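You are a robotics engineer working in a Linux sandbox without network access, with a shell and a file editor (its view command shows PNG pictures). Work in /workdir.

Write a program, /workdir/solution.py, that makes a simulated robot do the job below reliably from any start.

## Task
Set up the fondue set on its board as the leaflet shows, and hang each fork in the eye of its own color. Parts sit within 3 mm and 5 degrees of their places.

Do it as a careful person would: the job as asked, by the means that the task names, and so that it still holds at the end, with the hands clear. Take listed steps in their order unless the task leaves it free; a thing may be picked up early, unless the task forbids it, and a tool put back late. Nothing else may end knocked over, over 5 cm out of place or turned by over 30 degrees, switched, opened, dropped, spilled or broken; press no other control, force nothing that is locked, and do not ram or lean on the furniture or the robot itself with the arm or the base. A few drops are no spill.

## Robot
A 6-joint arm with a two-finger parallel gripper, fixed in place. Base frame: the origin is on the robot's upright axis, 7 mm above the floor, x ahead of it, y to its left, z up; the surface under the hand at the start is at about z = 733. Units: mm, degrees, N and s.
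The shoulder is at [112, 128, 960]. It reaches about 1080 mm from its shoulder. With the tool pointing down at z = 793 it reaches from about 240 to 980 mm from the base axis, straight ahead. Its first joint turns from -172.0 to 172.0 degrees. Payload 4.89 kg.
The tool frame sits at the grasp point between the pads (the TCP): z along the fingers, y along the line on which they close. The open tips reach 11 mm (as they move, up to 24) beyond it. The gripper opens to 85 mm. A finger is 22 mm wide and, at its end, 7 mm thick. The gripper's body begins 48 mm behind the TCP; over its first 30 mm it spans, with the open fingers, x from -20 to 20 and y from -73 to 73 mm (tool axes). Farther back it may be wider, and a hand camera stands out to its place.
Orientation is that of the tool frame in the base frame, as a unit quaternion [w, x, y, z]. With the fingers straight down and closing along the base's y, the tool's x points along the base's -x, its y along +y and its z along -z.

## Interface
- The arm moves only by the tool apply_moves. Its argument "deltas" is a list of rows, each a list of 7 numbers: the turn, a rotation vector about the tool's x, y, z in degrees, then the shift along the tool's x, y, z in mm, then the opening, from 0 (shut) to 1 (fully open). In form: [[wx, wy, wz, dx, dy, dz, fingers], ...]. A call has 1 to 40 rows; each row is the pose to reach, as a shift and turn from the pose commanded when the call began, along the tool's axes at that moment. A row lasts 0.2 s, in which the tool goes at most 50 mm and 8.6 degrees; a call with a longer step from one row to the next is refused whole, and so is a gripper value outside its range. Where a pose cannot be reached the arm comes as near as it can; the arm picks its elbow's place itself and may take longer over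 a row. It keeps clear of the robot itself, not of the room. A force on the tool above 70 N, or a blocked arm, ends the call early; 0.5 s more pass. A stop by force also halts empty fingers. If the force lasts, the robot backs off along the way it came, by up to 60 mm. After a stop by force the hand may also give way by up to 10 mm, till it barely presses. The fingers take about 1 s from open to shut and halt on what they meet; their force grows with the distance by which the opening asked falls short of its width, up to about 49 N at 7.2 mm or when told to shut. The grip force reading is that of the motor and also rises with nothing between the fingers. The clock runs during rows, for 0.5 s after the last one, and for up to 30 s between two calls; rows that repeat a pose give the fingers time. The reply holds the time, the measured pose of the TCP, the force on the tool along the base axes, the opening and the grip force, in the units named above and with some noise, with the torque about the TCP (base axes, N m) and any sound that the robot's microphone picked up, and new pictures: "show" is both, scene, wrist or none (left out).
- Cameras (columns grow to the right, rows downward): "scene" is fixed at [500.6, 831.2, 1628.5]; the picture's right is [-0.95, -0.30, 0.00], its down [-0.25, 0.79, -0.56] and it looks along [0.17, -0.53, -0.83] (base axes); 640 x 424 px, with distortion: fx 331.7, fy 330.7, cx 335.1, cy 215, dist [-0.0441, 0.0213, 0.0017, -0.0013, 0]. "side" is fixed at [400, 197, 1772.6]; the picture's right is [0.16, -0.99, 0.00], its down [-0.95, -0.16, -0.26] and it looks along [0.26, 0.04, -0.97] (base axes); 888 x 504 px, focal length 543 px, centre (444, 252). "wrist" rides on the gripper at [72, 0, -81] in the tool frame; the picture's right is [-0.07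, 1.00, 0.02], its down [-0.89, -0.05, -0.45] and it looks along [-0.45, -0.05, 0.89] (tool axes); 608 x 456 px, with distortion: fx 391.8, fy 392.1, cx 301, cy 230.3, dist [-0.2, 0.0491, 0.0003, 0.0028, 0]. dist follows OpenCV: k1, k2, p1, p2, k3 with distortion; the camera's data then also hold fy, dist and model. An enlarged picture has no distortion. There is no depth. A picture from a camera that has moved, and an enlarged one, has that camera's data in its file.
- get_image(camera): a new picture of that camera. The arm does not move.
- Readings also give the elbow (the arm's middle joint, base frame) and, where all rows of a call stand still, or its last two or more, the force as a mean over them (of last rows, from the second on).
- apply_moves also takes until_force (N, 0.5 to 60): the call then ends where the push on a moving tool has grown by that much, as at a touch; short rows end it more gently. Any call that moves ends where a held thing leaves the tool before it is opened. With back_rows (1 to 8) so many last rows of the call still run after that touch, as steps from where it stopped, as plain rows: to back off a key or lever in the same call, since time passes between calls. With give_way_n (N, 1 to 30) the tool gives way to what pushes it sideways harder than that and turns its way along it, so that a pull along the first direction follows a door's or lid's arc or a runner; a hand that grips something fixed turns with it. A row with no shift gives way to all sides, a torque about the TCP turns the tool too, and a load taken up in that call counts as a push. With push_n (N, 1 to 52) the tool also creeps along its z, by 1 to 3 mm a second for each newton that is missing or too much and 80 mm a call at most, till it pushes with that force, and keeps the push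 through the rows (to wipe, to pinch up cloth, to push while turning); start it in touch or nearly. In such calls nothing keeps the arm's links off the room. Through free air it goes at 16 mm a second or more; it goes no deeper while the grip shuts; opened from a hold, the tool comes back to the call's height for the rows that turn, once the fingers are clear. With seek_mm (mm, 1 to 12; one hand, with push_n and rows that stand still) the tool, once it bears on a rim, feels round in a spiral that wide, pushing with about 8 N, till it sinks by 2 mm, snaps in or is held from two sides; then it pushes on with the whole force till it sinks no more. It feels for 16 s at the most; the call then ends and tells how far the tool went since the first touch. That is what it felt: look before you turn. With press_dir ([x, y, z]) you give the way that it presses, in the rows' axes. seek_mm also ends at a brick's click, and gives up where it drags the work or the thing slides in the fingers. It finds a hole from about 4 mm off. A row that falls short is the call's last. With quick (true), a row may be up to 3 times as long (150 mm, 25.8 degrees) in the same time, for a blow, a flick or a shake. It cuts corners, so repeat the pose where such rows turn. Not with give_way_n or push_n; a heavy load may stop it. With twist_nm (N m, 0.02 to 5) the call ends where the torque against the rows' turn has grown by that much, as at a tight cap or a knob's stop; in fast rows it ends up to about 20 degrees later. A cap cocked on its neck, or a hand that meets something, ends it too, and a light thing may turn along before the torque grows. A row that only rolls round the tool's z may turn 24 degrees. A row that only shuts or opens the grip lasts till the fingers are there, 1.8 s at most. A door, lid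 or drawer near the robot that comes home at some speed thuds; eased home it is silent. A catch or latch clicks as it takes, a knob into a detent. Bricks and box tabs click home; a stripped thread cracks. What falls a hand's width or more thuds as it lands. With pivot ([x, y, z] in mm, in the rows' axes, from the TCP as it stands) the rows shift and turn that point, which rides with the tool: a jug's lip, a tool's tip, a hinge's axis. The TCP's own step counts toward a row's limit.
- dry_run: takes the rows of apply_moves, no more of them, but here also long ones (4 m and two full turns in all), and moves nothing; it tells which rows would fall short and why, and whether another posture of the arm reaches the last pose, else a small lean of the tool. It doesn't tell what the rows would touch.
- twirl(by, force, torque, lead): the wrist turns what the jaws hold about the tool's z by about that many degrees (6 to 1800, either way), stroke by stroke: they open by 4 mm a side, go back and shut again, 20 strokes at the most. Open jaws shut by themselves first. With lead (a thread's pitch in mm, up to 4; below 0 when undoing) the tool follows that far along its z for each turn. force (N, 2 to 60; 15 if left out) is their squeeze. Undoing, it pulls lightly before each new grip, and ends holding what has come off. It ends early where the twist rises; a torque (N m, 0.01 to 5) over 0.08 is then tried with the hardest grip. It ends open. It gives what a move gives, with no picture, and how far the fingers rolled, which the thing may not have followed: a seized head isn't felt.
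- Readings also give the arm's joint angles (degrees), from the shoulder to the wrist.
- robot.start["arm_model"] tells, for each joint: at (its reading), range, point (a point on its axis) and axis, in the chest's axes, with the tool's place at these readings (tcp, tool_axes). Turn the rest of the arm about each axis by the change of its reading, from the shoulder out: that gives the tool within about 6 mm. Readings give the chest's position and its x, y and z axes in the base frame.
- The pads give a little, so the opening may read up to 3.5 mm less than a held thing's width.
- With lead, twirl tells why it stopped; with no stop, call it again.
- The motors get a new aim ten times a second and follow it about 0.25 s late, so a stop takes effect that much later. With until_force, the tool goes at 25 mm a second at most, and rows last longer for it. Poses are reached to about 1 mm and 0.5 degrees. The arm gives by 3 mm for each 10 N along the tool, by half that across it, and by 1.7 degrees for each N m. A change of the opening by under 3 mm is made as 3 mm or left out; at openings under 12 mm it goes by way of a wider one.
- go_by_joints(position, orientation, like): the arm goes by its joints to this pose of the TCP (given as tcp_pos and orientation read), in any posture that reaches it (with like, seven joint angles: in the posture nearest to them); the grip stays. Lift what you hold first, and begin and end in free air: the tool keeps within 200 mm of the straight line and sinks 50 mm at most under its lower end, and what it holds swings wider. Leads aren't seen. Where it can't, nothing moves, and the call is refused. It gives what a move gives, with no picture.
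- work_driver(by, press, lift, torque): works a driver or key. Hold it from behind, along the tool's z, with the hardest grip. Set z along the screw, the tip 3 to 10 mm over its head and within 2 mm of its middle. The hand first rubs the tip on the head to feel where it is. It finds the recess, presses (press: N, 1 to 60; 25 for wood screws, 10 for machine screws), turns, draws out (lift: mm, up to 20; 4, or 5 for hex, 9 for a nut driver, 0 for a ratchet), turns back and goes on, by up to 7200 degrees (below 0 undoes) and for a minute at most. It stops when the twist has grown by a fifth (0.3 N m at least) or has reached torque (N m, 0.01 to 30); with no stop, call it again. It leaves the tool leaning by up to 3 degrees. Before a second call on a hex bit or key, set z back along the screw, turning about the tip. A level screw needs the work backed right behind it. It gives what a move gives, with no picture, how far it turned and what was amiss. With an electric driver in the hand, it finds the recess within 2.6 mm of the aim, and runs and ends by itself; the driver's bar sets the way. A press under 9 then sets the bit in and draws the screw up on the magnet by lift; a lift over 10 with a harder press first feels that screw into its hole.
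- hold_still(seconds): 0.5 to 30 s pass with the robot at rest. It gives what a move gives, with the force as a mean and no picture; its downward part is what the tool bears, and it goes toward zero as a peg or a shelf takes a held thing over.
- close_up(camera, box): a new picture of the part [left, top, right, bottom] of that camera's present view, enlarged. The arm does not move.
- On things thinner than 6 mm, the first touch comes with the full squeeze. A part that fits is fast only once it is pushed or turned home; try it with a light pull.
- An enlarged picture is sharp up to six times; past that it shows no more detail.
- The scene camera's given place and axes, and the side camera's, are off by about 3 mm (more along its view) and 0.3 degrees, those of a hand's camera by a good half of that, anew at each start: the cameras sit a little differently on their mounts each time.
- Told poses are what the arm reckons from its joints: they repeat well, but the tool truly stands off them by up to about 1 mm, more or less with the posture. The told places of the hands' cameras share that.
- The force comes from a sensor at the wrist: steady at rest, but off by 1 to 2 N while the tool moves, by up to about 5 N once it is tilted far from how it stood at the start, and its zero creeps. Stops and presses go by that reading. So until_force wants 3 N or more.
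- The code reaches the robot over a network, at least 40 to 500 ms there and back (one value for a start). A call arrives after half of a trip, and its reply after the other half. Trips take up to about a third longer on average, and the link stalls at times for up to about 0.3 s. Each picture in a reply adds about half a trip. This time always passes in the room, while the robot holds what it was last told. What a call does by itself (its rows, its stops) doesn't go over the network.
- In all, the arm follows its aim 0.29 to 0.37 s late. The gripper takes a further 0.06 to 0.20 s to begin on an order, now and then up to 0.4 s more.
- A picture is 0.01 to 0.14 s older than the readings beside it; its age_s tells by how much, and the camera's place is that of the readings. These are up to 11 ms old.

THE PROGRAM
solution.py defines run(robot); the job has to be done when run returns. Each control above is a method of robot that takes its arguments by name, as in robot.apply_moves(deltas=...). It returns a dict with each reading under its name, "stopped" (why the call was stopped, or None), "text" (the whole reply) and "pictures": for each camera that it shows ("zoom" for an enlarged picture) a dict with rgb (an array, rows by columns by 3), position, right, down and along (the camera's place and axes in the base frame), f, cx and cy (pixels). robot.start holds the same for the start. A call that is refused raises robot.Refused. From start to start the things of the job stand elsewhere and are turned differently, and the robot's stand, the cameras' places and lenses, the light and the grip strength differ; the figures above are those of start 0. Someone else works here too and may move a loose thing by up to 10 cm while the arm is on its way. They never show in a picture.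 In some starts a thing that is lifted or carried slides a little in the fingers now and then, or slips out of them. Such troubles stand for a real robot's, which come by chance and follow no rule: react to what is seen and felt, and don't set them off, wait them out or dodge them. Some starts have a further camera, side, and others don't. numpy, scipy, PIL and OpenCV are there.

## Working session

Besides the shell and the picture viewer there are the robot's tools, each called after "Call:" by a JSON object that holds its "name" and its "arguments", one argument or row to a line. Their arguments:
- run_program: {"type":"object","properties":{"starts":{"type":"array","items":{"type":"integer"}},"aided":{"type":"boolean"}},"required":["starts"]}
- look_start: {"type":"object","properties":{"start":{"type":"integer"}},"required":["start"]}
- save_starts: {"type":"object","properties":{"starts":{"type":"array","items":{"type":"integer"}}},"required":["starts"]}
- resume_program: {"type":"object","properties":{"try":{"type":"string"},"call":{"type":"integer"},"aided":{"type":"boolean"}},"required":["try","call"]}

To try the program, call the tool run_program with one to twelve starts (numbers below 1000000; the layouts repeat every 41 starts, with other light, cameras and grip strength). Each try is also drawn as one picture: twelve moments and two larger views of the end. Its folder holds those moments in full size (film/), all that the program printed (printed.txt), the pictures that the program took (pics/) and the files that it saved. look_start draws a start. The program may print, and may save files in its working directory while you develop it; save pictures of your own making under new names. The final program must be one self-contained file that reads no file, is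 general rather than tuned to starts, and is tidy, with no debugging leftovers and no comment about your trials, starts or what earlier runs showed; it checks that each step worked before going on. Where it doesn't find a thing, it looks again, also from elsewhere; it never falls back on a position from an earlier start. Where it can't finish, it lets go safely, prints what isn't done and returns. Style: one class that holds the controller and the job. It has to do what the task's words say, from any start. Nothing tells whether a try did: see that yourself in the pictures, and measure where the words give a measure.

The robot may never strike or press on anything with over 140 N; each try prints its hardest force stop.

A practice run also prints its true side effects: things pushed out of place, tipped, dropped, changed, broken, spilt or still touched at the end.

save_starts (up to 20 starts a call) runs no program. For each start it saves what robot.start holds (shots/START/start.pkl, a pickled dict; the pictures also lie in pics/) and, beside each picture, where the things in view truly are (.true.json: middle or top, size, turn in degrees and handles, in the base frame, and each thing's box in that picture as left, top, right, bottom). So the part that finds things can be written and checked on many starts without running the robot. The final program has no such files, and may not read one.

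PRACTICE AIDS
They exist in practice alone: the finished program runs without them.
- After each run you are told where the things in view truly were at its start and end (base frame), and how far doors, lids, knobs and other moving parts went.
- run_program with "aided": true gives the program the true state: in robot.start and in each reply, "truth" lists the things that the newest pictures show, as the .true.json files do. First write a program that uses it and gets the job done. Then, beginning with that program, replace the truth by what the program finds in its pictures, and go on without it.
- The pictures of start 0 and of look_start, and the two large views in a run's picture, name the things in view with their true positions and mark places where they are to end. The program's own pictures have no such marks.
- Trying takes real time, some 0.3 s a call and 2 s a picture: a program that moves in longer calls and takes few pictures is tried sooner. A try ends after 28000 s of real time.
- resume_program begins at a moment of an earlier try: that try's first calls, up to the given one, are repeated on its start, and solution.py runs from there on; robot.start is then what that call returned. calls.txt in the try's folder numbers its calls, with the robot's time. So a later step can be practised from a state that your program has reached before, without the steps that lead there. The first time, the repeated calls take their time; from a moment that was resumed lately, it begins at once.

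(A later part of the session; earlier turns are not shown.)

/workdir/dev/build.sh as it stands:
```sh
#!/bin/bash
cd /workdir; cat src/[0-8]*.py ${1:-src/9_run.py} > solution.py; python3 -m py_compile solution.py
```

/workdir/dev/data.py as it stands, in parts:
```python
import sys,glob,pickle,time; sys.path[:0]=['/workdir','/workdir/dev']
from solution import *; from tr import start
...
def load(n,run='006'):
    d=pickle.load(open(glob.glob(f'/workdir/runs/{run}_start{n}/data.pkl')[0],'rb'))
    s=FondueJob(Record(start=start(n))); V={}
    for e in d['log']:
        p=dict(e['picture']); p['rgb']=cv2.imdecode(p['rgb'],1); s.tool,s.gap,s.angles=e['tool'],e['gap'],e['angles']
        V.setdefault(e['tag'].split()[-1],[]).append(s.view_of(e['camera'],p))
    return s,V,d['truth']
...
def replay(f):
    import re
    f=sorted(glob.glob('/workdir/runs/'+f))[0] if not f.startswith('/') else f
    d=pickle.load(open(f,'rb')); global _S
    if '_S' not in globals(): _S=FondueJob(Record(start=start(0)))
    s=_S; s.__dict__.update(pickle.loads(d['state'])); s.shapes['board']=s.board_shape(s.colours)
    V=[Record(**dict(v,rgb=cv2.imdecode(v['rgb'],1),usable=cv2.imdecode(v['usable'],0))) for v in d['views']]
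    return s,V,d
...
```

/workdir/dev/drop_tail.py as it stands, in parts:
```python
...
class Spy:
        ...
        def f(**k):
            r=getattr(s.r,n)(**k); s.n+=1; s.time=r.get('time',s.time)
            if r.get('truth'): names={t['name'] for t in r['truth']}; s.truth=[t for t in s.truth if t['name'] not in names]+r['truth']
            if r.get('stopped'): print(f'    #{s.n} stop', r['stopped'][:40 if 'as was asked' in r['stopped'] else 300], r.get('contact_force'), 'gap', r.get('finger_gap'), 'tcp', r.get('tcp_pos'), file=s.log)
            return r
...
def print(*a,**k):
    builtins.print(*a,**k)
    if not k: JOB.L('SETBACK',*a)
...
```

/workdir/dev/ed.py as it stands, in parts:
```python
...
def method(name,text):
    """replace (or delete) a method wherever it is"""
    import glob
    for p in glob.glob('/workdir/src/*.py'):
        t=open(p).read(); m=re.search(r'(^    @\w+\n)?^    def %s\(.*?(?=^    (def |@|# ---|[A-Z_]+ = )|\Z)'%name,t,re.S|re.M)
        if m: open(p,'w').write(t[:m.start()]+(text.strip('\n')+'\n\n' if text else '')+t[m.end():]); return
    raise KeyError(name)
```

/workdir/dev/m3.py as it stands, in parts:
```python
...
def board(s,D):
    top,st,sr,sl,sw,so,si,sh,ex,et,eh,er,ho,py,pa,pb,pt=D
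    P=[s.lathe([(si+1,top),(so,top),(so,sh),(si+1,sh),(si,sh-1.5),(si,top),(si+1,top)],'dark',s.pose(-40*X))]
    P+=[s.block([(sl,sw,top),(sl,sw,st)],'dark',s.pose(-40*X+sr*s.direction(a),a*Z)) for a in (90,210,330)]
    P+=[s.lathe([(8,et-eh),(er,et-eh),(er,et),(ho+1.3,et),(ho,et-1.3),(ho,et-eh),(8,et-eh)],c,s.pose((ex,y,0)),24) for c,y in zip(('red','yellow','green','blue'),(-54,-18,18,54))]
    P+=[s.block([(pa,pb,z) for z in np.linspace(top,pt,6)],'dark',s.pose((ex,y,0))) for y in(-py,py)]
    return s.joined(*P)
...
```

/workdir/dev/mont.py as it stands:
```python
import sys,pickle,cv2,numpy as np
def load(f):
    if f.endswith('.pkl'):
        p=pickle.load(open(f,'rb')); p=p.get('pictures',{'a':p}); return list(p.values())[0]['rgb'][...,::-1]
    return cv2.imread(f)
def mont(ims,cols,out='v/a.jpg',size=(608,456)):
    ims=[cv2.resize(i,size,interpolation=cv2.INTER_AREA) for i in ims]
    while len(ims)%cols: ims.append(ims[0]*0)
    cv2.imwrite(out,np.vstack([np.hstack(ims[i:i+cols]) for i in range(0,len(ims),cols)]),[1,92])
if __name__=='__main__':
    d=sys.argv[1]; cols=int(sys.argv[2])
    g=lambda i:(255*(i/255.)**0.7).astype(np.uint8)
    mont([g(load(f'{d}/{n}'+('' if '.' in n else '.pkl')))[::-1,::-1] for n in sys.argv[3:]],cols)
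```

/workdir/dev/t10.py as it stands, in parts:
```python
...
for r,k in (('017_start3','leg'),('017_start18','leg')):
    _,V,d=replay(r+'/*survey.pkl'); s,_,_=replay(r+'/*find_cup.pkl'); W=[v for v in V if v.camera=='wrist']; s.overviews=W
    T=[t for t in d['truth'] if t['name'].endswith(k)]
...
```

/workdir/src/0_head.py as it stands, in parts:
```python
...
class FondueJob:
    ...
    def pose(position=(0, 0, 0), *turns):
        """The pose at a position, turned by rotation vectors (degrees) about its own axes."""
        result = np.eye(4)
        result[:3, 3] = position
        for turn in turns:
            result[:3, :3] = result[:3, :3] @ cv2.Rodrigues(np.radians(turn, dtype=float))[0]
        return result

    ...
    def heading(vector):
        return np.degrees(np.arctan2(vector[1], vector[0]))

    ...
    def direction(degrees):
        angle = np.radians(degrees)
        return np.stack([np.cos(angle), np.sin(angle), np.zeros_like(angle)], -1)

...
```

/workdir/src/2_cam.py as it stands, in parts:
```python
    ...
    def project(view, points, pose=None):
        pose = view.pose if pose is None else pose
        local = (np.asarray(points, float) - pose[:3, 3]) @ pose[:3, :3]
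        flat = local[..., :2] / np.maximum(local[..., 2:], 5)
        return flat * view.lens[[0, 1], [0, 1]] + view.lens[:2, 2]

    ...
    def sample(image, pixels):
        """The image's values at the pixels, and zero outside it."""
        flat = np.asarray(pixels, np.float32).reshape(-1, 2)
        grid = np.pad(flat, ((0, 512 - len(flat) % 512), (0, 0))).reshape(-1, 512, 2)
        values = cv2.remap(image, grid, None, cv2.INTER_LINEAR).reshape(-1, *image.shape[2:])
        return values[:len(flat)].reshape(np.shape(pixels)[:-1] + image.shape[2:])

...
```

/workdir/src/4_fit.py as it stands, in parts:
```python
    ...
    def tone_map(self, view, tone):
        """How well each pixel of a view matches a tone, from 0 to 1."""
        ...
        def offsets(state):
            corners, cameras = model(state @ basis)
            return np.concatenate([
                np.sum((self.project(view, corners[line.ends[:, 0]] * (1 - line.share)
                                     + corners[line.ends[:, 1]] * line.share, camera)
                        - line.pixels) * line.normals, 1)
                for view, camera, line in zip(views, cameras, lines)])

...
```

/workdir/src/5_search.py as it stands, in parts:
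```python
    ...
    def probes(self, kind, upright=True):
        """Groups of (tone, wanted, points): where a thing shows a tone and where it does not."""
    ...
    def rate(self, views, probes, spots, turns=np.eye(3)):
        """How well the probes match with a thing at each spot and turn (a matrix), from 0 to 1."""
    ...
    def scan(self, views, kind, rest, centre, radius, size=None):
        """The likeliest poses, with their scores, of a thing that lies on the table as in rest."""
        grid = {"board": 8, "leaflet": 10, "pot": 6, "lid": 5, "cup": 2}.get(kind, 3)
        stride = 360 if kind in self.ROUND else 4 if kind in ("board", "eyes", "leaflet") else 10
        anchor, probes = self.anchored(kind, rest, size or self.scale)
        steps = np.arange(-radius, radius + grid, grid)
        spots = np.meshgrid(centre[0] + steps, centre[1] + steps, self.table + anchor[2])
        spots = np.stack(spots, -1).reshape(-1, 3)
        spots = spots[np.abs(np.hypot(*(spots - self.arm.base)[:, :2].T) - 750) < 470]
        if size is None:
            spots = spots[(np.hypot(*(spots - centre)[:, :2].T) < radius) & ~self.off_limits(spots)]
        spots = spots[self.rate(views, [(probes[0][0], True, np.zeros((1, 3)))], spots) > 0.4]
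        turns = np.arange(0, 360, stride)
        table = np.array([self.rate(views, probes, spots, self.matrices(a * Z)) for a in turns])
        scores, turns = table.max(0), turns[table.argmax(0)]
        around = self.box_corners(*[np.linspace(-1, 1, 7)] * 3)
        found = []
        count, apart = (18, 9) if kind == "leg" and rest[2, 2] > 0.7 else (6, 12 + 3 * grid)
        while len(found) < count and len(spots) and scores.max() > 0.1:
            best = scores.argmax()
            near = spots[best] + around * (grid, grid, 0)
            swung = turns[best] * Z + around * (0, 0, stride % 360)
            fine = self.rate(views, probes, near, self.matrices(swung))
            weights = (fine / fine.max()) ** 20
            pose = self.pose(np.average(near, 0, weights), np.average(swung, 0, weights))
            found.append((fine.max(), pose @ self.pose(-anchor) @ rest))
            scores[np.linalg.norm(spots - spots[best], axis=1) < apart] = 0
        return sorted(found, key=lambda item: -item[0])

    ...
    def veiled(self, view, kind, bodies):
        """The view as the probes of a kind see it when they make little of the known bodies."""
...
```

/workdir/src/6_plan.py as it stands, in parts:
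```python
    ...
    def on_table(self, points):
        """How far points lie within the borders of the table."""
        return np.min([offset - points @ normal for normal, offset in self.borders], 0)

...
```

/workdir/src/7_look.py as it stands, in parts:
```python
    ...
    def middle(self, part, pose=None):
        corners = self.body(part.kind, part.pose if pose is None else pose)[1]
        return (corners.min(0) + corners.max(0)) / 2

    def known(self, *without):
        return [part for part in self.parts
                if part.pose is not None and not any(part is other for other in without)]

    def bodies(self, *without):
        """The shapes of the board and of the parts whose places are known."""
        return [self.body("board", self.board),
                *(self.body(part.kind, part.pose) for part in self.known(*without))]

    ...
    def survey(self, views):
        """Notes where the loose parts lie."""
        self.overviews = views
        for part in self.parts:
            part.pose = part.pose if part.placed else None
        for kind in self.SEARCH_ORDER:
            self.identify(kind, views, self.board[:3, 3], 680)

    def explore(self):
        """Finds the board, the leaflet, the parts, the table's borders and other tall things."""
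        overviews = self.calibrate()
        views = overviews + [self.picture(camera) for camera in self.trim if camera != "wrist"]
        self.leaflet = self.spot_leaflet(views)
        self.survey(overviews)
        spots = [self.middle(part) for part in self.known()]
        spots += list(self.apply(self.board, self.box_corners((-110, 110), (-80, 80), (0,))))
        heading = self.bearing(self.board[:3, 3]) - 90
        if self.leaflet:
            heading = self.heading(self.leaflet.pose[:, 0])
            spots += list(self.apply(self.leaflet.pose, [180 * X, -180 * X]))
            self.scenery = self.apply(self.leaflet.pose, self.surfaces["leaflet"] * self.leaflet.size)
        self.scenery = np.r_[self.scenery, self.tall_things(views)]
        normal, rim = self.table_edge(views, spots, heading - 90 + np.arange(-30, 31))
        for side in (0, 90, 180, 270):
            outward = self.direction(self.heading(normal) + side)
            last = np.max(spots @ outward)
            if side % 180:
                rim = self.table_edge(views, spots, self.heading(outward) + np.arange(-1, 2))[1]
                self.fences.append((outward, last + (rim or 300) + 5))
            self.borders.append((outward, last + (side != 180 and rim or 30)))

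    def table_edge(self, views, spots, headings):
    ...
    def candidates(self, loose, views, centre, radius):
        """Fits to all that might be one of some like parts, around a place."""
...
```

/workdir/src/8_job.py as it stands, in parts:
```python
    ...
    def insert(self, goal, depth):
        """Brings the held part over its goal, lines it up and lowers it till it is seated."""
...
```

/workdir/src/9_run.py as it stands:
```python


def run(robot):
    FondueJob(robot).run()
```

View /workdir/v/a.jpg

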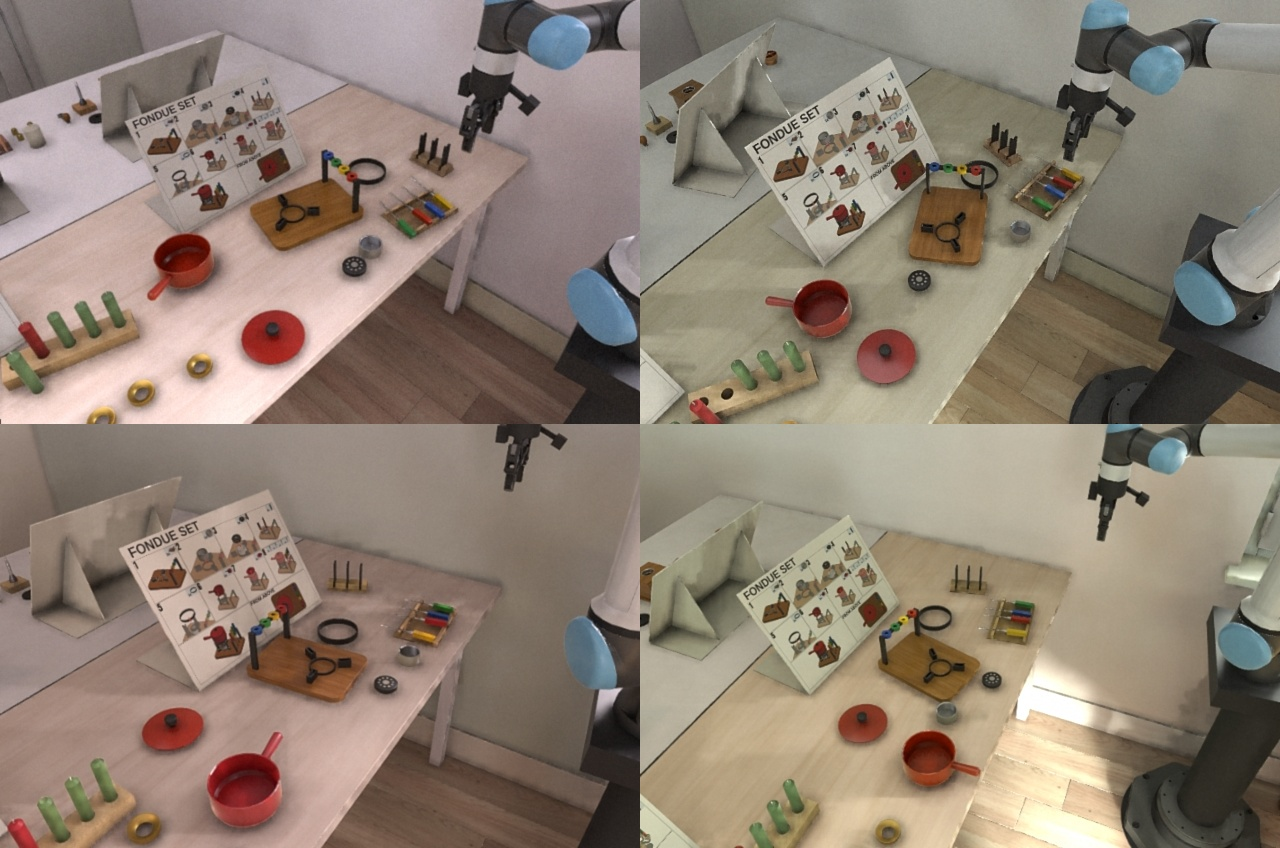

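```bash
cd /workdir && export OMP_NUM_THREADS=1 OPENBLAS_NUM_THREADS=1 && grep -h borders runs/019_*/log.txt runs/018_*/log.txt | cut -c1-140; cat > dev/t14.py <<'E'
from data import *
o=[]
for r in sys.argv[1:]:
    s,V,d=replay(r+'/*explore.pkl')
    W=[v for v in V if v.camera=='wrist']
    G=s.board[:3,3]+np.stack(np.meshgrid(np.arange(500,-500,-3.),np.arange(850,-850,-3.),0,indexing='ij'),-1)[:,:,0]
    I=sum(s.sample(v.rgb*v.usable[...,None],s.project(v,G)).astype(float) for v in W)/np.maximum(1,sum(s.sample(v.usable,s.project(v,G)).astype(float) for v in W))[...,None]
    I=I[...,::-1].astype(np.uint8).copy(); I[abs(s.on_table(G))<2]=(255,0,0)
    for n,q in s.fences: I[abs(G@n-q)<2]=(0,0,255)
    o.append(I)
cv2.imwrite('v/a.jpg',np.vstack([np.hstack(o[i:i+2]) for i in range(0,len(o),2)]))
E
python3 dev/t14.py 019_start5 019_start8 019_start9 019_start2
```

```text
#29 t46 c20 borders [(-176, -615), (-86, 453), (4, 1093), (94, 797)] fences [458, 802] scenery 9980
#29 t46 c18 borders [(179, -494), (-91, 419), (-1, 947), (89, 785)] fences [424, 790] scenery 9364
#29 t49 c21 borders [(-157, -434), (-67, 575), (23, 1043), (113, 298)] fences [850, 573] scenery 8020
#29 t51 c20 borders [(174, -572), (-96, 477), (-6, 1052), (84, 438)] fences [482, 713] scenery 8244
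#29 t54 c17 borders [(176, -448), (-94, 490), (-4, 879), (86, 526)] fences [495, 531] scenery 8916
#29 t52 c19 borders [(178, -473), (-92, 471), (-2, 920), (88, 601)] fences [476, 606] scenery 8636
#29 t49 c24 borders [(-178, -488), (-88, 343), (2, 991), (92, 912)] fences [393, 962] scenery 10092
#29 t46 c24 borders [(175, -582), (-95, 331), (-5, 1025), (85, 917)] fences [381, 967] scenery 13732
#29 t47 c25 borders [(176, -614), (-94, 319), (-4, 1128), (86, 917)] fences [369, 967] scenery 10428
#29 t42 c24 borders [(-178, -591), (-88, 306), (2, 1126), (92, 966)] fences [356, 1016] scenery 17204
#29 t49 c25 borders [(-180, -582), (-90, 295), (0, 1111), (90, 954)] fences [345, 1004] scenery 10988
#29 t45 c23 borders [(-174, -511), (-84, 425), (6, 956), (96, 822)] fences [475, 872] scenery 10036
```

View /workdir/v/a.jpg

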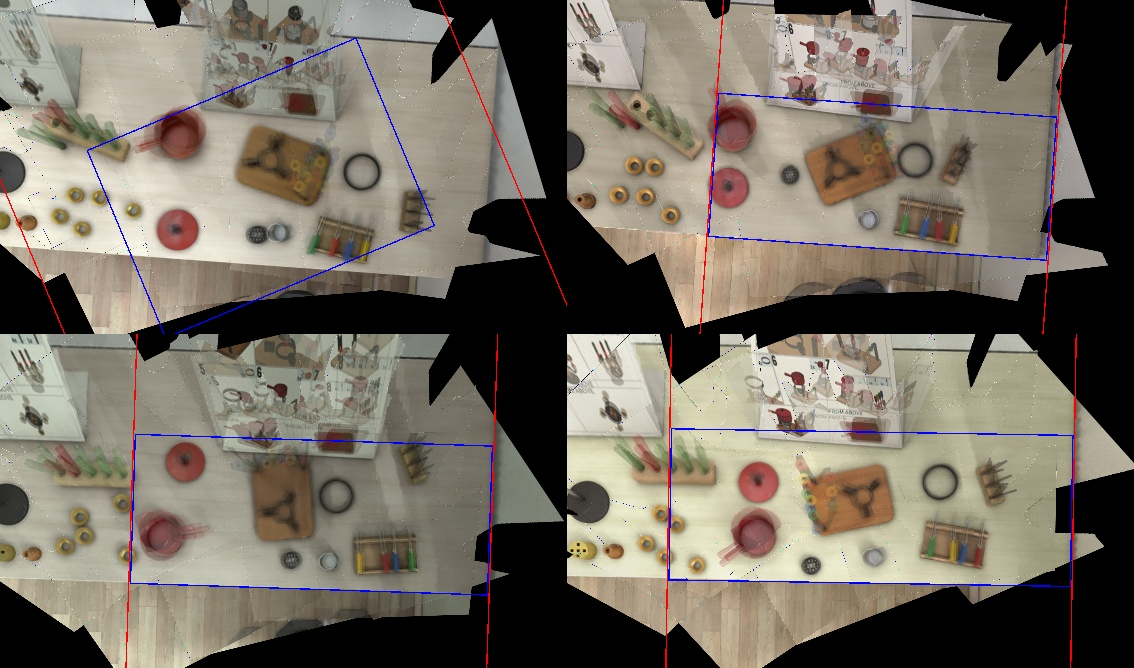

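```bash
cd /workdir && export OMP_NUM_THREADS=1 OPENBLAS_NUM_THREADS=1 && ls runs/01[4-9]*/*survey.pkl | awk -F/ '{print $2}' | sort -u | tr '\n' ' '; python3 - <<'E'
import sys; sys.path.insert(0,'dev'); from ed import *
method('table_edge','''
    def table_edge(self, views, spots, headings):
        """The clearest edge beyond the spots: its normal, and its distance if it shows at all."""
        def rated(normal):
            along, distances = np.cross(Z, normal), np.arange(8, 420, 3)
            lengths = np.linspace(np.min(spots @ along), np.max(spots @ along), 40)
            grid = ((np.max(spots @ normal) + distances)[:, None, None] * normal
                    + lengths[:, None] * along + self.table * Z)
            hits, seen = 0, 20
            for view in views:
                pixels = self.project(view, grid)
                colours = self.sample(self.tone_map(view, "rgb"), pixels)
                usable = ndimage.minimum_filter1d(self.sample(view.usable, pixels), 5, axis=0)
                slopes = np.gradient(colours, axis=0) * usable[..., None]
                slopes /= np.maximum(np.linalg.norm(slopes, axis=2, keepdims=True), 0.04)
                hits = hits + np.linalg.norm(slopes.sum(1), axis=1)
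                seen = seen + usable.sum(1)
            return np.max(hits / seen), normal, distances[np.argmax(hits / seen)]

        score, normal, distance = max(map(rated, self.direction(headings)), key=lambda edge: edge[0])
        self.dbg = getattr(self, "dbg", []) + [(round(score, 2), int(distance))]
        return normal, distance if score > 0.45 else None
''')
E
dev/build.sh dev/off_tail.py
cat > dev/t14.py <<'E'
from data import *
def one(r):
    if glob.glob('/workdir/runs/'+r+'/*explore.pkl'): s,V,d=replay(r+'/*explore.pkl')
    else: _,V,d=replay(r+'/*survey.pkl'); s,_,_=replay(r+'/*find_cup.pkl')
    s.scenery=np.zeros((0,3)); s.borders=[]; s.fences=[]; s.dbg=[]; L=s.leaflet
    W=[v for v in V if v.camera=='wrist']; s.calibrate=lambda:W; s.picture=lambda c:([v for v in V if v.camera==c]+V[:1])[0]
    s.survey=lambda v:None; s.spot_leaflet=lambda v:L; s.tall_things=lambda v:np.zeros((0,3))
    t=time.time(); s.explore(); print(r,'%.0fs'%(time.time()-t),[(float(a),b) for a,b in s.dbg],[(round(s.heading(n)),round(o)) for n,o in s.borders])
    G=s.board[:3,3]+np.stack(np.meshgrid(np.arange(400,-400,-5.),np.arange(800,-800,-5.),0,indexing='ij'),-1)[:,:,0]
    I=sum(s.sample(v.rgb*v.usable[...,None],s.project(v,G)).astype(float) for v in W)/np.maximum(1,sum(s.sample(v.usable,s.project(v,G)).astype(float) for v in W))[...,None]
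    I=I[...,::-1].astype(np.uint8).copy(); I[abs(s.on_table(G))<3]=(255,0,0)
    for n,q in s.fences: I[abs(G@n-q)<3]=(0,0,255)
    cv2.putText(I,r[9:],(3,12),0,.45,(0,0,255),1); return I
rs={f.split('/')[-2].split('start')[1]:f.split('/')[-2] for g in sys.argv[1:] for f in sorted(glob.glob(f'/workdir/runs/{g}/*find_cup.pkl'))}
o=[one(r) for r in rs.values()]; o+=[o[0]*0]*(-len(o)%4)
cv2.imwrite('v/a.jpg',np.vstack([np.hstack(o[i:i+4]) for i in range(0,len(o),4)]))
E
python3 dev/t14.py '01[4-9]*'
```

```text
014_start0 014_start1 014_start4 015_start0 015_start1 015_start24 017_start12 017_start13 017_start18 017_start22 017_start3 017_start6 018_start0 018_start1 018_start12 018_start13 018_start3 018_start4 019_start10 019_start2 019_start5 019_start7 019_start8 019_start9 018_start0 0s [(0.79, 47), (0.87, 212), (0.28, 329)] [(-177, -491), (-87, 356), (3, 1000), (93, 650)]
018_start1 0s [(0.89, 95), (0.83, 206), (0.38, 344)] [(175, -582), (-95, 331), (-5, 1025), (85, 663)]
018_start4 0s [(0.88, 50), (0.82, 227), (0.36, 176)] [(-173, -514), (-83, 440), (7, 955), (97, 495)]
015_start24 0s [(0.85, 50), (0.82, 218), (0.37, 137)] [(-177, -477), (-87, 467), (3, 955), (93, 514)]
018_start12 0s [(0.55, 83), (0.84, 230), (0.3, 155)] [(178, -617), (-92, 352), (-2, 1144), (88, 575)]
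018_start13 0s [(0.81, 50), (0.84, 260), (0.31, 311)] [(-178, -591), (-88, 306), (2, 1126), (92, 577)]
017_start18 0s [(0.24, 17), (0.3, 263), (0.39, 11)] [(154, -283), (-116, 537), (-26, 900), (64, 266)]
017_start22 0s [(0.84, 47), (0.85, 203), (0.44, 47)] [(-178, -539), (-88, 337), (2, 1011), (92, 657)]
018_start3 0s [(0.9, 68), (0.88, 263), (0.29, 128)] [(-180, -585), (-90, 295), (0, 1111), (90, 676)]
017_start6 0s [(0.87, 80), (0.82, 251), (0.3, 83)] [(173, -457), (-97, 418), (-7, 974), (83, 562)]
019_start10 0s [(0.82, 104), (0.81, 260), (0.31, 140)] [(-176, -615), (-86, 480), (4, 1093), (94, 489)]
019_start2 0s [(0.88, 47), (0.75, 251), (0.47, 47)] [(179, -494), (-91, 437), (-1, 947), (89, 587)]
019_start5 0s [(0.41, 347), (0.61, 251), (0.33, 263)] [(-179, -483), (-89, 557), (1, 1001), (91, 526)]
019_start7 0s [(0.81, 107), (0.84, 224), (0.34, 197)] [(174, -572), (-96, 474), (-6, 1052), (84, 438)]
019_start8 0s [(0.79, 80), (0.83, 281), (0.54, 59)] [(176, -448), (-94, 490), (-4, 879), (86, 535)]
019_start9 0s [(0.88, 83), (0.72, 263), (0.37, 362)] [(178, -473), (-92, 501), (-2, 920), (88, 500)]
```

View /workdir/v/a.jpg

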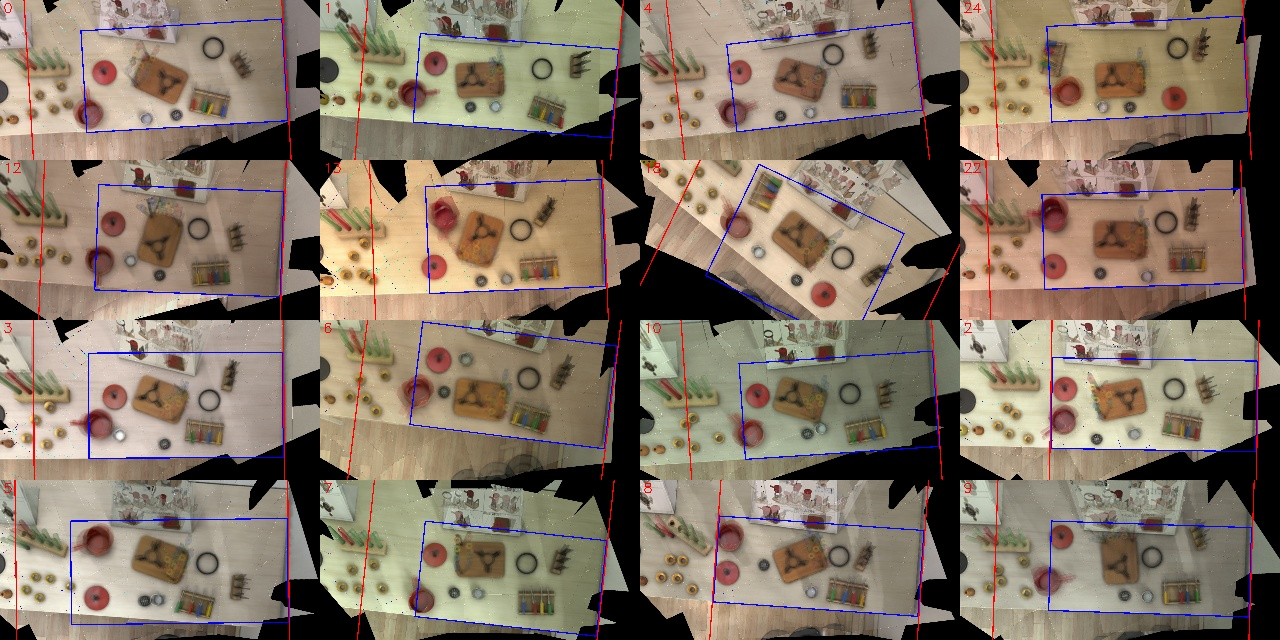

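```bash
cd /workdir && export OMP_NUM_THREADS=1 OPENBLAS_NUM_THREADS=1 && python3 - <<'E'
import sys; sys.path.insert(0,'dev'); from ed import *
method('table_edge','''
    def table_edge(self, views, spots, normal):
        """The clearest straight edge beyond the spots: how clear it is, and how far beyond."""
        along, distances = np.cross(Z, normal), np.arange(8, 420, 3)
        lengths = np.linspace(np.min(spots @ along), np.max(spots @ along), 40)
        grid = ((np.max(spots @ normal) + distances)[:, None, None] * normal
                + lengths[:, None] * along + self.table * Z)
        hits, seen = 0, 20
        for view in views:
            pixels = self.project(view, grid)
            colours = self.sample(self.tone_map(view, "rgb"), pixels)
            usable = ndimage.minimum_filter1d(self.sample(view.usable, pixels), 5, axis=0)
            slopes = np.gradient(colours, axis=0) * usable[..., None]
            slopes /= np.maximum(np.linalg.norm(slopes, axis=2, keepdims=True), 0.04)
            hits, seen = hits + np.linalg.norm(slopes.sum(1), axis=1), seen + usable.sum(1)
        return np.max(hits / seen), distances[np.argmax(hits / seen)]

    def find_borders(self, views, spots, front):
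        """Notes the table's edges around the spots; a wall may stand behind each of its ends."""
        sides = [self.direction(front + turn + np.arange(0, 360, 90)) for turn in range(-30, 31)]
        edges = [[self.table_edge(views, spots, normal) for normal in four] for four in sides]
        best = np.argmax(np.sum(np.array(edges)[..., 0] ** 2, 1))
        self.dbg = [(round(a, 2), int(b)) for a, b in edges[best]]
        for side, (normal, (clarity, rim)) in enumerate(zip(sides[best], edges[best])):
            last, shows = np.max(spots @ normal), clarity > 0.62
            self.borders.append((normal, last + (rim if shows and side != 2 else 30)))
            if side % 2:
                self.fences.append((normal, last + (rim + 5 if shows else 400)))
''')
sub('7','''        normal, rim = self.table_edge(views, spots, heading - 90 + np.arange(-30, 31))
        for side in (0, 90, 180, 270):
            outward = self.direction(self.heading(normal) + side)
            last = np.max(spots @ outward)
            if side % 180:
                rim = self.table_edge(views, spots, self.heading(outward) + np.arange(-1, 2))[1]
                self.fences.append((outward, last + (rim or 300) + 5))
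            self.borders.append((outward, last + (side != 180 and rim or 30)))
''','''        self.find_borders(views, spots, heading - 90)
''')
E
dev/build.sh dev/off_tail.py; python3 dev/t14.py '01[4-9]*' | cut -c1-170
```

```text
018_start0 1s [(0.79, 47), (0.87, 212), (0.42, 221), (0.27, 119)] [(-177, -491), (-87, 356), (3, 1000), (93, 650)]
018_start1 2s [(0.89, 95), (0.83, 206), (0.48, 8), (0.35, 347)] [(175, -582), (-95, 331), (-5, 1025), (85, 663)]
018_start4 2s [(0.88, 50), (0.82, 227), (0.48, 296), (0.36, 176)] [(-173, -514), (-83, 440), (7, 955), (97, 495)]
015_start24 1s [(0.85, 50), (0.82, 218), (0.3, 254), (0.34, 137)] [(-177, -477), (-87, 467), (3, 955), (93, 514)]
018_start12 1s [(0.55, 80), (0.84, 230), (0.4, 359), (0.29, 185)] [(177, -666), (-93, 337), (-3, 1136), (87, 588)]
018_start13 2s [(0.81, 50), (0.84, 260), (0.37, 203), (0.28, 314)] [(-178, -591), (-88, 306), (2, 1126), (92, 577)]
017_start18 1s [(0.21, 74), (0.5, 215), (0.42, 8), (0.48, 38)] [(144, -343), (-126, 412), (-36, 873), (54, 372)]
017_start22 1s [(0.84, 47), (0.84, 230), (0.37, 257), (0.44, 47)] [(-178, -539), (-88, 364), (2, 1011), (92, 657)]
018_start3 1s [(0.9, 68), (0.88, 263), (0.56, 197), (0.28, 347)] [(-180, -585), (-90, 295), (0, 1111), (90, 676)]
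017_start6 1s [(0.87, 80), (0.82, 251), (0.3, 218), (0.3, 83)] [(173, -457), (-97, 418), (-7, 974), (83, 562)]
019_start10 1s [(0.82, 104), (0.8, 260), (0.46, 251), (0.3, 392)] [(-176, -615), (-86, 480), (4, 1093), (94, 489)]
019_start2 1s [(0.88, 47), (0.75, 233), (0.51, 275), (0.47, 44)] [(179, -494), (-91, 419), (-1, 947), (89, 570)]
019_start5 1s [(0.21, 317), (0.77, 224), (0.45, 257), (0.27, 284)] [(176, -438), (-94, 468), (-4, 971), (86, 569)]
019_start7 1s [(0.81, 107), (0.83, 224), (0.48, 320), (0.32, 206)] [(174, -572), (-96, 474), (-6, 1052), (84, 438)]
019_start8 1s [(0.79, 80), (0.82, 281), (0.43, 308), (0.53, 59)] [(176, -448), (-94, 490), (-4, 879), (86, 506)]
019_start9 1s [(0.88, 83), (0.72, 260), (0.42, 290), (0.34, 365)] [(178, -473), (-92, 498), (-2, 920), (88, 500)]
```

```bash
cd /workdir && export OMP_NUM_THREADS=1 OPENBLAS_NUM_THREADS=1 && cat > /tmp/a.py <<'E'
import sys; sys.path.insert(0,'/workdir/dev')
from data import *
s,V,d=replay('019_start5/*explore.pkl')
n=s.direction(176)
print([(p.kind,round(s.middle(p)@n)) for p in s.known()], s.heading(s.leaflet.pose[:,0]))
o=[]
G=s.board[:3,3]+np.stack(np.meshgrid(np.arange(0,-400,-3.),np.arange(600,-600,-3.),0,indexing='ij'),-1)[:,:,0]
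for v in V:
    I=s.sample(v.rgb*v.usable[...,None],s.project(v,G))[...,::-1].copy(); o.append(I)
o+=[o[0]*0]*(-len(o)%3)
cv2.imwrite('/workdir/v/a.jpg',np.vstack([np.hstack(o[i:i+3]) for i in range(0,len(o),3)]))
E
python3 /tmp/a.py
```

```text
[('cup', -470), ('cover', -581), ('leg', -681), ('leg', -720), ('leg', -642), ('ring', -789), ('pot', -844), ('lid', -578), ('blue fork', -598), ('green fork', -606), ('yellow fork', -602), ('red fork', -605)] -95.298697981168
```

View /workdir/v/a.jpg

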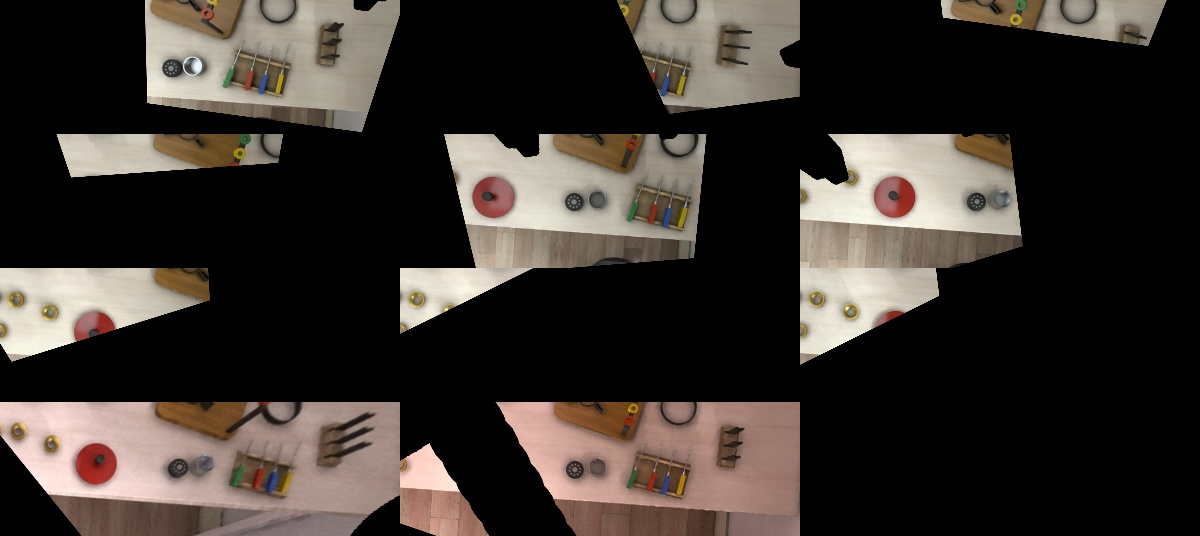

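```bash
cd /workdir && export OMP_NUM_THREADS=1 OPENBLAS_NUM_THREADS=1 && grep -h "survey missing" runs/01[5-9]*/log.txt | grep -v "missing \[\].*WRONG \[\]" | cut -c1-150 | head -30; cat > /tmp/a.py <<'E'
import sys; sys.path.insert(0,'/workdir/dev')
from data import *
for r in ('019_start5','017_start18'):
    s,V,d=replay(r+'/*survey.pkl'); V=[v for v in V if v.camera=='wrist']; s.overviews=V; s.survey(V)
    t=[t for t in d['truth'] if t['name'].endswith('cup')][0]; print(t['centre'])
    p=[p for p in s.parts if p.kind=='cup']
    for f in s.candidates(p,V,s.board[:3,3],680): print(f.pose[:3,3],'%.2f %.2f'%(f.match,f.support),np.array(f.supports),np.array(f.seen).round())
E
python3 /tmp/a.py
```

```text
#27 t41 c21 survey missing [] leaflet 0.85 fixed ['scene', 'side'] scenery 10764 WRONG ['leg', 'red fork']
#415 t880 c69 survey missing [] leaflet 0.82 fixed ['scene', 'side'] scenery 10876 WRONG ['red fork']
#26 t40 c17 survey missing [] leaflet 0.85 fixed ['side'] scenery 10316 WRONG ['leg']
#462 t959 c106 survey missing ['pot'] leaflet 0.86 fixed ['scene', 'side'] scenery 81044 WRONG []
#480 t989 c113 survey missing ['pot'] leaflet 0.84 fixed ['scene', 'side'] scenery 82724 WRONG []
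#498 t1018 c120 survey missing ['pot'] leaflet 0.84 fixed ['scene', 'side'] scenery 80652 WRONG []
#516 t1049 c127 survey missing ['pot'] leaflet 0.85 fixed ['scene', 'side'] scenery 78916 WRONG []
#534 t1078 c134 survey missing ['pot'] leaflet 0.84 fixed ['scene', 'side'] scenery 81324 WRONG []
#552 t1108 c141 survey missing ['pot'] leaflet 0.83 fixed ['scene', 'side'] scenery 80372 WRONG []
#570 t1138 c148 survey missing ['pot'] leaflet 0.84 fixed ['scene', 'side'] scenery 79924 WRONG []
#27 t44 c18 survey missing [] leaflet 0.89 fixed ['scene', 'side'] scenery 9588 WRONG ['leg', 'leg']
#443 t896 c68 survey missing ['pot'] leaflet 0.9 fixed ['scene', 'side'] scenery 16756 WRONG []
#461 t927 c74 survey missing ['pot'] leaflet 0.91 fixed ['scene', 'side'] scenery 16252 WRONG []
#479 t957 c79 survey missing ['pot'] leaflet 0.9 fixed ['scene', 'side'] scenery 16756 WRONG []
#497 t988 c85 survey missing ['pot'] leaflet 0.89 fixed ['scene', 'side'] scenery 15916 WRONG []
#515 t1018 c91 survey missing ['pot'] leaflet 0.9 fixed ['scene', 'side'] scenery 16812 WRONG []
#533 t1049 c96 survey missing ['pot'] leaflet 0.89 fixed ['scene', 'side'] scenery 17148 WRONG []
#551 t1080 c102 survey missing ['pot'] leaflet 0.89 fixed ['scene', 'side'] scenery 16924 WRONG []
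#208 t517 c111 survey missing ['cover'] leaflet 0.89 fixed ['scene', 'side'] scenery 10092 WRONG []
#226 t566 c128 survey missing ['cover'] leaflet 0.89 fixed ['scene', 'side'] scenery 10092 WRONG []
#244 t617 c145 survey missing ['cover'] leaflet 0.89 fixed ['scene', 'side'] scenery 10092 WRONG []
#262 t668 c164 survey missing ['cover'] leaflet 0.89 fixed ['scene', 'side'] scenery 10092 WRONG []
#280 t721 c181 survey missing [] leaflet 0.89 fixed ['scene', 'side'] scenery 10092 WRONG ['cover']
#597 t1543 c285 survey missing ['cover', 'red fork'] leaflet 0.89 fixed ['scene', 'side'] scenery 10092 WRONG []
#615 t1591 c298 survey missing ['cover', 'red fork'] leaflet 0.89 fixed ['scene', 'side'] scenery 10092 WRONG []
#633 t1638 c314 survey missing ['cover', 'red fork'] leaflet 0.89 fixed ['scene', 'side'] scenery 10092 WRONG []
#651 t1687 c329 survey missing ['cover', 'red fork'] leaflet 0.89 fixed ['scene', 'side'] scenery 10092 WRONG []
#669 t1735 c341 survey missing ['cover'] leaflet 0.89 fixed ['scene', 'side'] scenery 10092 WRONG ['red fork']
#29 t49 c24 survey missing [] leaflet 0.9 fixed ['scene', 'side'] scenery 0 WRONG ['leg', 'leg']
#772 t2227 c686 survey missing ['red fork'] leaflet 0.9 fixed ['scene', 'side'] scenery 10988 WRONG []
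[599.0, 97.0, 753.0]
[506.72 502.74 739.22] 0.54 0.28 [0.   0.   0.   0.   0.14 0.29 0.   0.   0.  ] [  0.   0.   0.   0.  39. 413.   0.   0.   0.]
[1044.68 -542.16  739.22] 0.53 0.15 [0.   0.15 0.   0.   0.   0.   0.   0.   0.  ] [  0. 263.   0.   0.   0.   0.   0.   0.   0.]
[598.18 -93.41 739.22] 0.52 0.37 [0.36 0.39 0.   0.   0.36 0.   0.   0.   0.  ] [384. 417.   0.   0. 398.   0.   0.   0.   0.]
[609.18 666.94 739.22] 0.52 0.26 [0.   0.   0.   0.   0.   0.27 0.28 0.32 0.19] [  0.   0.   0.   0.   0. 420. 343. 203. 427.]
[702.77 618.7  739.22] 0.50 0.22 [0.   0.   0.   0.   0.   0.   0.29 0.16 0.21] [  0.   0.   0.   0.   0.   0. 424. 426. 409.]
[653.83 525.82 739.22] 0.47 0.19 [0.   0.   0.   0.   0.11 0.24 0.21 0.   0.13] [  0.   0.   0.   0.  68. 333. 431.   0. 410.]
[482.0, -148.0, 757.0]
[ 482.51 -147.47  742.91] 0.68 0.72 [0.   0.   0.   0.   0.   0.76 0.75 0.67] [  0.   0.   0.   0.   0. 425. 407. 443.]
[ 745.65 -567.55  742.91] 0.59 0.29 [0.29 0.29 0.47 0.   0.   0.   0.   0.12] [250. 410.  28.   0.   0.   0.   0.  18.]
[ 892.11 -614.93  742.91] 0.54 0.33 [0.   0.35 0.29 0.   0.   0.   0.   0.  ] [  0. 403. 146.   0.   0.   0.   0.   0.]
[ 768.67 -544.92  742.91] 0.54 0.31 [0.34 0.35 0.23 0.   0.   0.   0.   0.  ] [280. 407. 245.   0.   0.   0.   0.   0.]
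[684.97 131.26 742.91] 0.53 0.35 [0.   0.   0.   0.   0.55 0.32 0.   0.  ] [  0.   0.   0.   0. 141. 416.  55.   0.]
[ 783.14 -522.37  742.91] 0.52 0.31 [0.36 0.27 0.29 0.   0.   0.   0.   0.  ] [413. 408. 391.   0.   0.   0.   0.   0.]
```

```bash
cd /workdir && export OMP_NUM_THREADS=1 OPENBLAS_NUM_THREADS=1 && cat > /tmp/a.py <<'E'
import sys; sys.path.insert(0,'/workdir/dev')
from data import *
rs={f.split('/')[-2].split('start')[1]:f.split('/')[-2] for f in sorted(glob.glob(f'/workdir/runs/01[4-9]*/*find_cup.pkl'))}
for r in rs.values():
    _,V,d=replay(r+'/*survey.pkl'); V=[v for v in V if v.camera=='wrist']; s,_,_=replay(r+'/*find_cup.pkl'); s.overviews=V
    t=[t for t in d['truth'] if t['name'].endswith('cup')][0]; c=np.array([[*t['centre'][:2],s.table]])
    p=[p for p in s.parts if p.kind=='cup']; W=[s.veiled(v,'cup',s.bodies(*p)) for v in V]
    pr=[(a,b,np.array(q)*s.scale) for a,b,q in s.probes('cup')]
    sp=s.scan(W,'cup',np.eye(4),s.board[:3,3],680)
    print(r,np.array([s.rate(V,[q],c)[0] for q in pr]),np.array([s.rate(W,[q],c)[0] for q in pr]),[('%.2f'%a)+'*'*int(np.linalg.norm(P[:2,3]-c[0,:2])<6) for a,P in sp])
E
python3 /tmp/a.py
```

```text
018_start0 [0.88 0.85 0.58 1.  ] [0.88 0.85 0.58 1.  ] ['0.60', '0.60', '0.55*', '0.49', '0.47', '0.46']
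018_start1 [0.87 0.81 0.89 1.  ] [0.87 0.81 0.89 1.  ] ['0.73*', '0.52', '0.50', '0.50', '0.46', '0.44']
018_start4 [0.88 0.89 0.95 1.  ] [0.88 0.89 0.95 1.  ] ['0.75*', '0.56', '0.54', '0.50', '0.49', '0.47']
015_start24 [0.92 0.79 0.87 1.  ] [0.92 0.79 0.87 1.  ] ['0.70*', '0.49', '0.49', '0.46', '0.44', '0.44']
018_start12 [0.77 0.9  0.89 1.  ] [0.77 0.9  0.89 1.  ] ['0.73*', '0.61', '0.52', '0.51', '0.49', '0.48']
018_start13 [0.84 0.84 0.78 1.  ] [0.84 0.84 0.78 1.  ] ['0.62*', '0.46', '0.44', '0.43', '0.41', '0.39']
017_start18 [0.93 0.94 0.71 1.  ] [0.93 0.94 0.71 1.  ] ['0.68*', '0.53', '0.50', '0.43', '0.42', '0.42']
017_start22 [0.75 0.95 0.83 1.  ] [0.75 0.95 0.83 1.  ] ['0.71', '0.69', '0.63*', '0.62', '0.62', '0.54']
018_start3 [0.88 0.83 0.92 1.  ] [0.88 0.88 0.92 1.  ] ['0.79*', '0.61', '0.55', '0.55', '0.51', '0.51']
017_start6 [0.85 0.9  0.7  1.  ] [0.85 0.9  0.7  1.  ] ['0.61*', '0.46', '0.45', '0.45', '0.45', '0.42']
019_start10 [0.92 0.68 0.85 1.  ] [0.92 0.7  0.85 1.  ] ['0.60*', '0.51', '0.50', '0.50', '0.49', '0.48']
019_start2 [0.83 0.97 0.85 1.  ] [0.83 0.97 0.85 1.  ] ['0.72*', '0.50', '0.49', '0.46', '0.45', '0.44']
019_start5 [0.82 0.77 0.53 1.  ] [0.82 0.87 0.53 1.  ] ['0.54', '0.53', '0.52', '0.50', '0.49', '0.48*']
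019_start7 [0.83 0.92 0.87 1.  ] [0.83 0.92 0.87 1.  ] ['0.76*', '0.62', '0.58', '0.54', '0.52', '0.52']
019_start8 [0.87 0.96 0.97 1.  ] [0.87 0.96 0.97 1.  ] ['0.88*', '0.56', '0.55', '0.53', '0.51', '0.50']
019_start9 [0.85 0.91 0.92 1.  ] [0.85 0.91 0.92 1.  ] ['0.81*', '0.52', '0.50', '0.49', '0.49', '0.48']
```

```bash
cd /workdir && export OMP_NUM_THREADS=1 OPENBLAS_NUM_THREADS=1 && python3 - <<'E'
import sys; sys.path.insert(0,'dev'); from ed import *
sub('5','''        count, apart = (18, 9) if kind == "leg" and rest[2, 2] > 0.7 else (6, 12 + 3 * grid)
''','''        count, apart = (18, 9) if kind == "leg" and rest[2, 2] > 0.7 else (6, 12 + 3 * grid)
        if kind == "cup":                       # its probes also answer to other things
            count += radius // 35
''')
sub('7','''        along, distances = np.cross(Z, normal), np.arange(8, 420, 3)
        lengths = np.linspace(np.min(spots @ along), np.max(spots @ along), 40)
        grid = ((np.max(spots @ normal) + distances)[:, None, None] * normal
                + lengths[:, None] * along + self.table * Z)
''','''        along, offsets = np.cross(Z, normal), np.sort(spots @ normal)[-3] + np.arange(8, 480, 3)
        lengths = np.linspace(*np.sort(spots @ along)[[1, -2]], 40)
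        grid = offsets[:, None, None] * normal + lengths[:, None] * along + self.table * Z
''')
sub('7','''        return np.max(hits / seen), distances[np.argmax(hits / seen)]
''','''        clarity = hits / seen
        return clarity.max(), offsets[np.argmax(clarity > 0.85 * clarity.max())] + 3
''')
sub('7','''how clear it is, and how far beyond."""''','''how clear it is, and its offset."""''')
sub('7','''        for side, (normal, (clarity, rim)) in enumerate(zip(sides[best], edges[best])):
            last, shows = np.max(spots @ normal), clarity > 0.62
            self.borders.append((normal, last + (rim if shows and side != 2 else 30)))
            if side % 2:
                self.fences.append((normal, last + (rim + 5 if shows else 400)))
''','''        for side, (normal, (clarity, edge)) in enumerate(zip(sides[best], edges[best])):
            last, shows = np.max(spots @ normal), clarity > (0.62 if side else 0.45)
            self.borders.append((normal, edge if shows and side != 2 else last + 30))
            if side % 2:
                self.fences.append((normal, edge + 5 if shows else last + 400))
''')
E
dev/build.sh dev/off_tail.py; python3 dev/t14.py '01[4-9]*' | cut -c1-170
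```

```text
018_start0 2s [(0.86, -488), (0.87, 353), (0.41, 1204), (0.33, 740)] [(-177, -489), (-87, 354), (3, 1000), (93, 650)]
018_start1 2s [(0.89, -579), (0.83, 326), (0.57, 982), (0.35, 633)] [(175, -580), (-95, 327), (-5, 1025), (85, 663)]
018_start4 2s [(0.89, -511), (0.82, 439), (0.48, 1215), (0.35, 294)] [(-173, -511), (-83, 439), (7, 955), (97, 495)]
015_start24 2s [(0.87, -476), (0.82, 469), (0.53, 902), (0.37, 530)] [(-177, -477), (-87, 469), (3, 955), (93, 514)]
018_start12 2s [(0.58, -614), (0.84, 316), (0.43, 1065), (0.33, 496)] [(177, -614), (-93, 316), (-3, 1136), (87, 588)]
018_start13 2s [(0.88, -589), (0.84, 286), (0.3, 1060), (0.34, 559)] [(-178, -590), (-88, 287), (2, 1126), (92, 577)]
017_start18 2s [(0.86, -398), (0.57, 542), (0.44, 824), (0.48, 432)] [(140, -399), (-130, 358), (-40, 880), (50, 428)]
017_start22 2s [(0.85, -536), (0.85, 338), (0.5, 962), (0.5, 538)] [(-178, -536), (-88, 338), (2, 1011), (92, 657)]
018_start3 2s [(0.89, -583), (0.88, 292), (0.46, 1280), (0.32, 533)] [(-180, -583), (-90, 293), (0, 1111), (90, 676)]
017_start6 2s [(0.9, -453), (0.82, 397), (0.31, 880), (0.33, 613)] [(173, -453), (-97, 397), (-7, 974), (83, 562)]
019_start10 2s [(0.82, -615), (0.8, 455), (0.54, 1038), (0.29, 424)] [(-176, -615), (-86, 456), (4, 1093), (94, 489)]
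019_start2 2s [(0.88, -493), (0.75, 421), (0.56, 897), (0.52, 579)] [(179, -493), (-91, 421), (-1, 947), (89, 570)]
019_start5 2s [(0.89, -490), (0.82, 466), (0.53, 932), (0.34, 522)] [(176, -490), (-94, 467), (-4, 971), (86, 569)]
019_start7 2s [(0.82, -568), (0.84, 460), (0.58, 1016), (0.32, 608)] [(174, -568), (-96, 461), (-6, 1052), (84, 438)]
019_start8 2s [(0.79, -445), (0.82, 467), (0.43, 1149), (0.63, 413)] [(176, -445), (-94, 468), (-4, 879), (86, 413)]
019_start9 2s [(0.87, -471), (0.72, 471), (0.39, 1179), (0.36, 385)] [(178, -472), (-92, 471), (-2, 920), (88, 500)]
```

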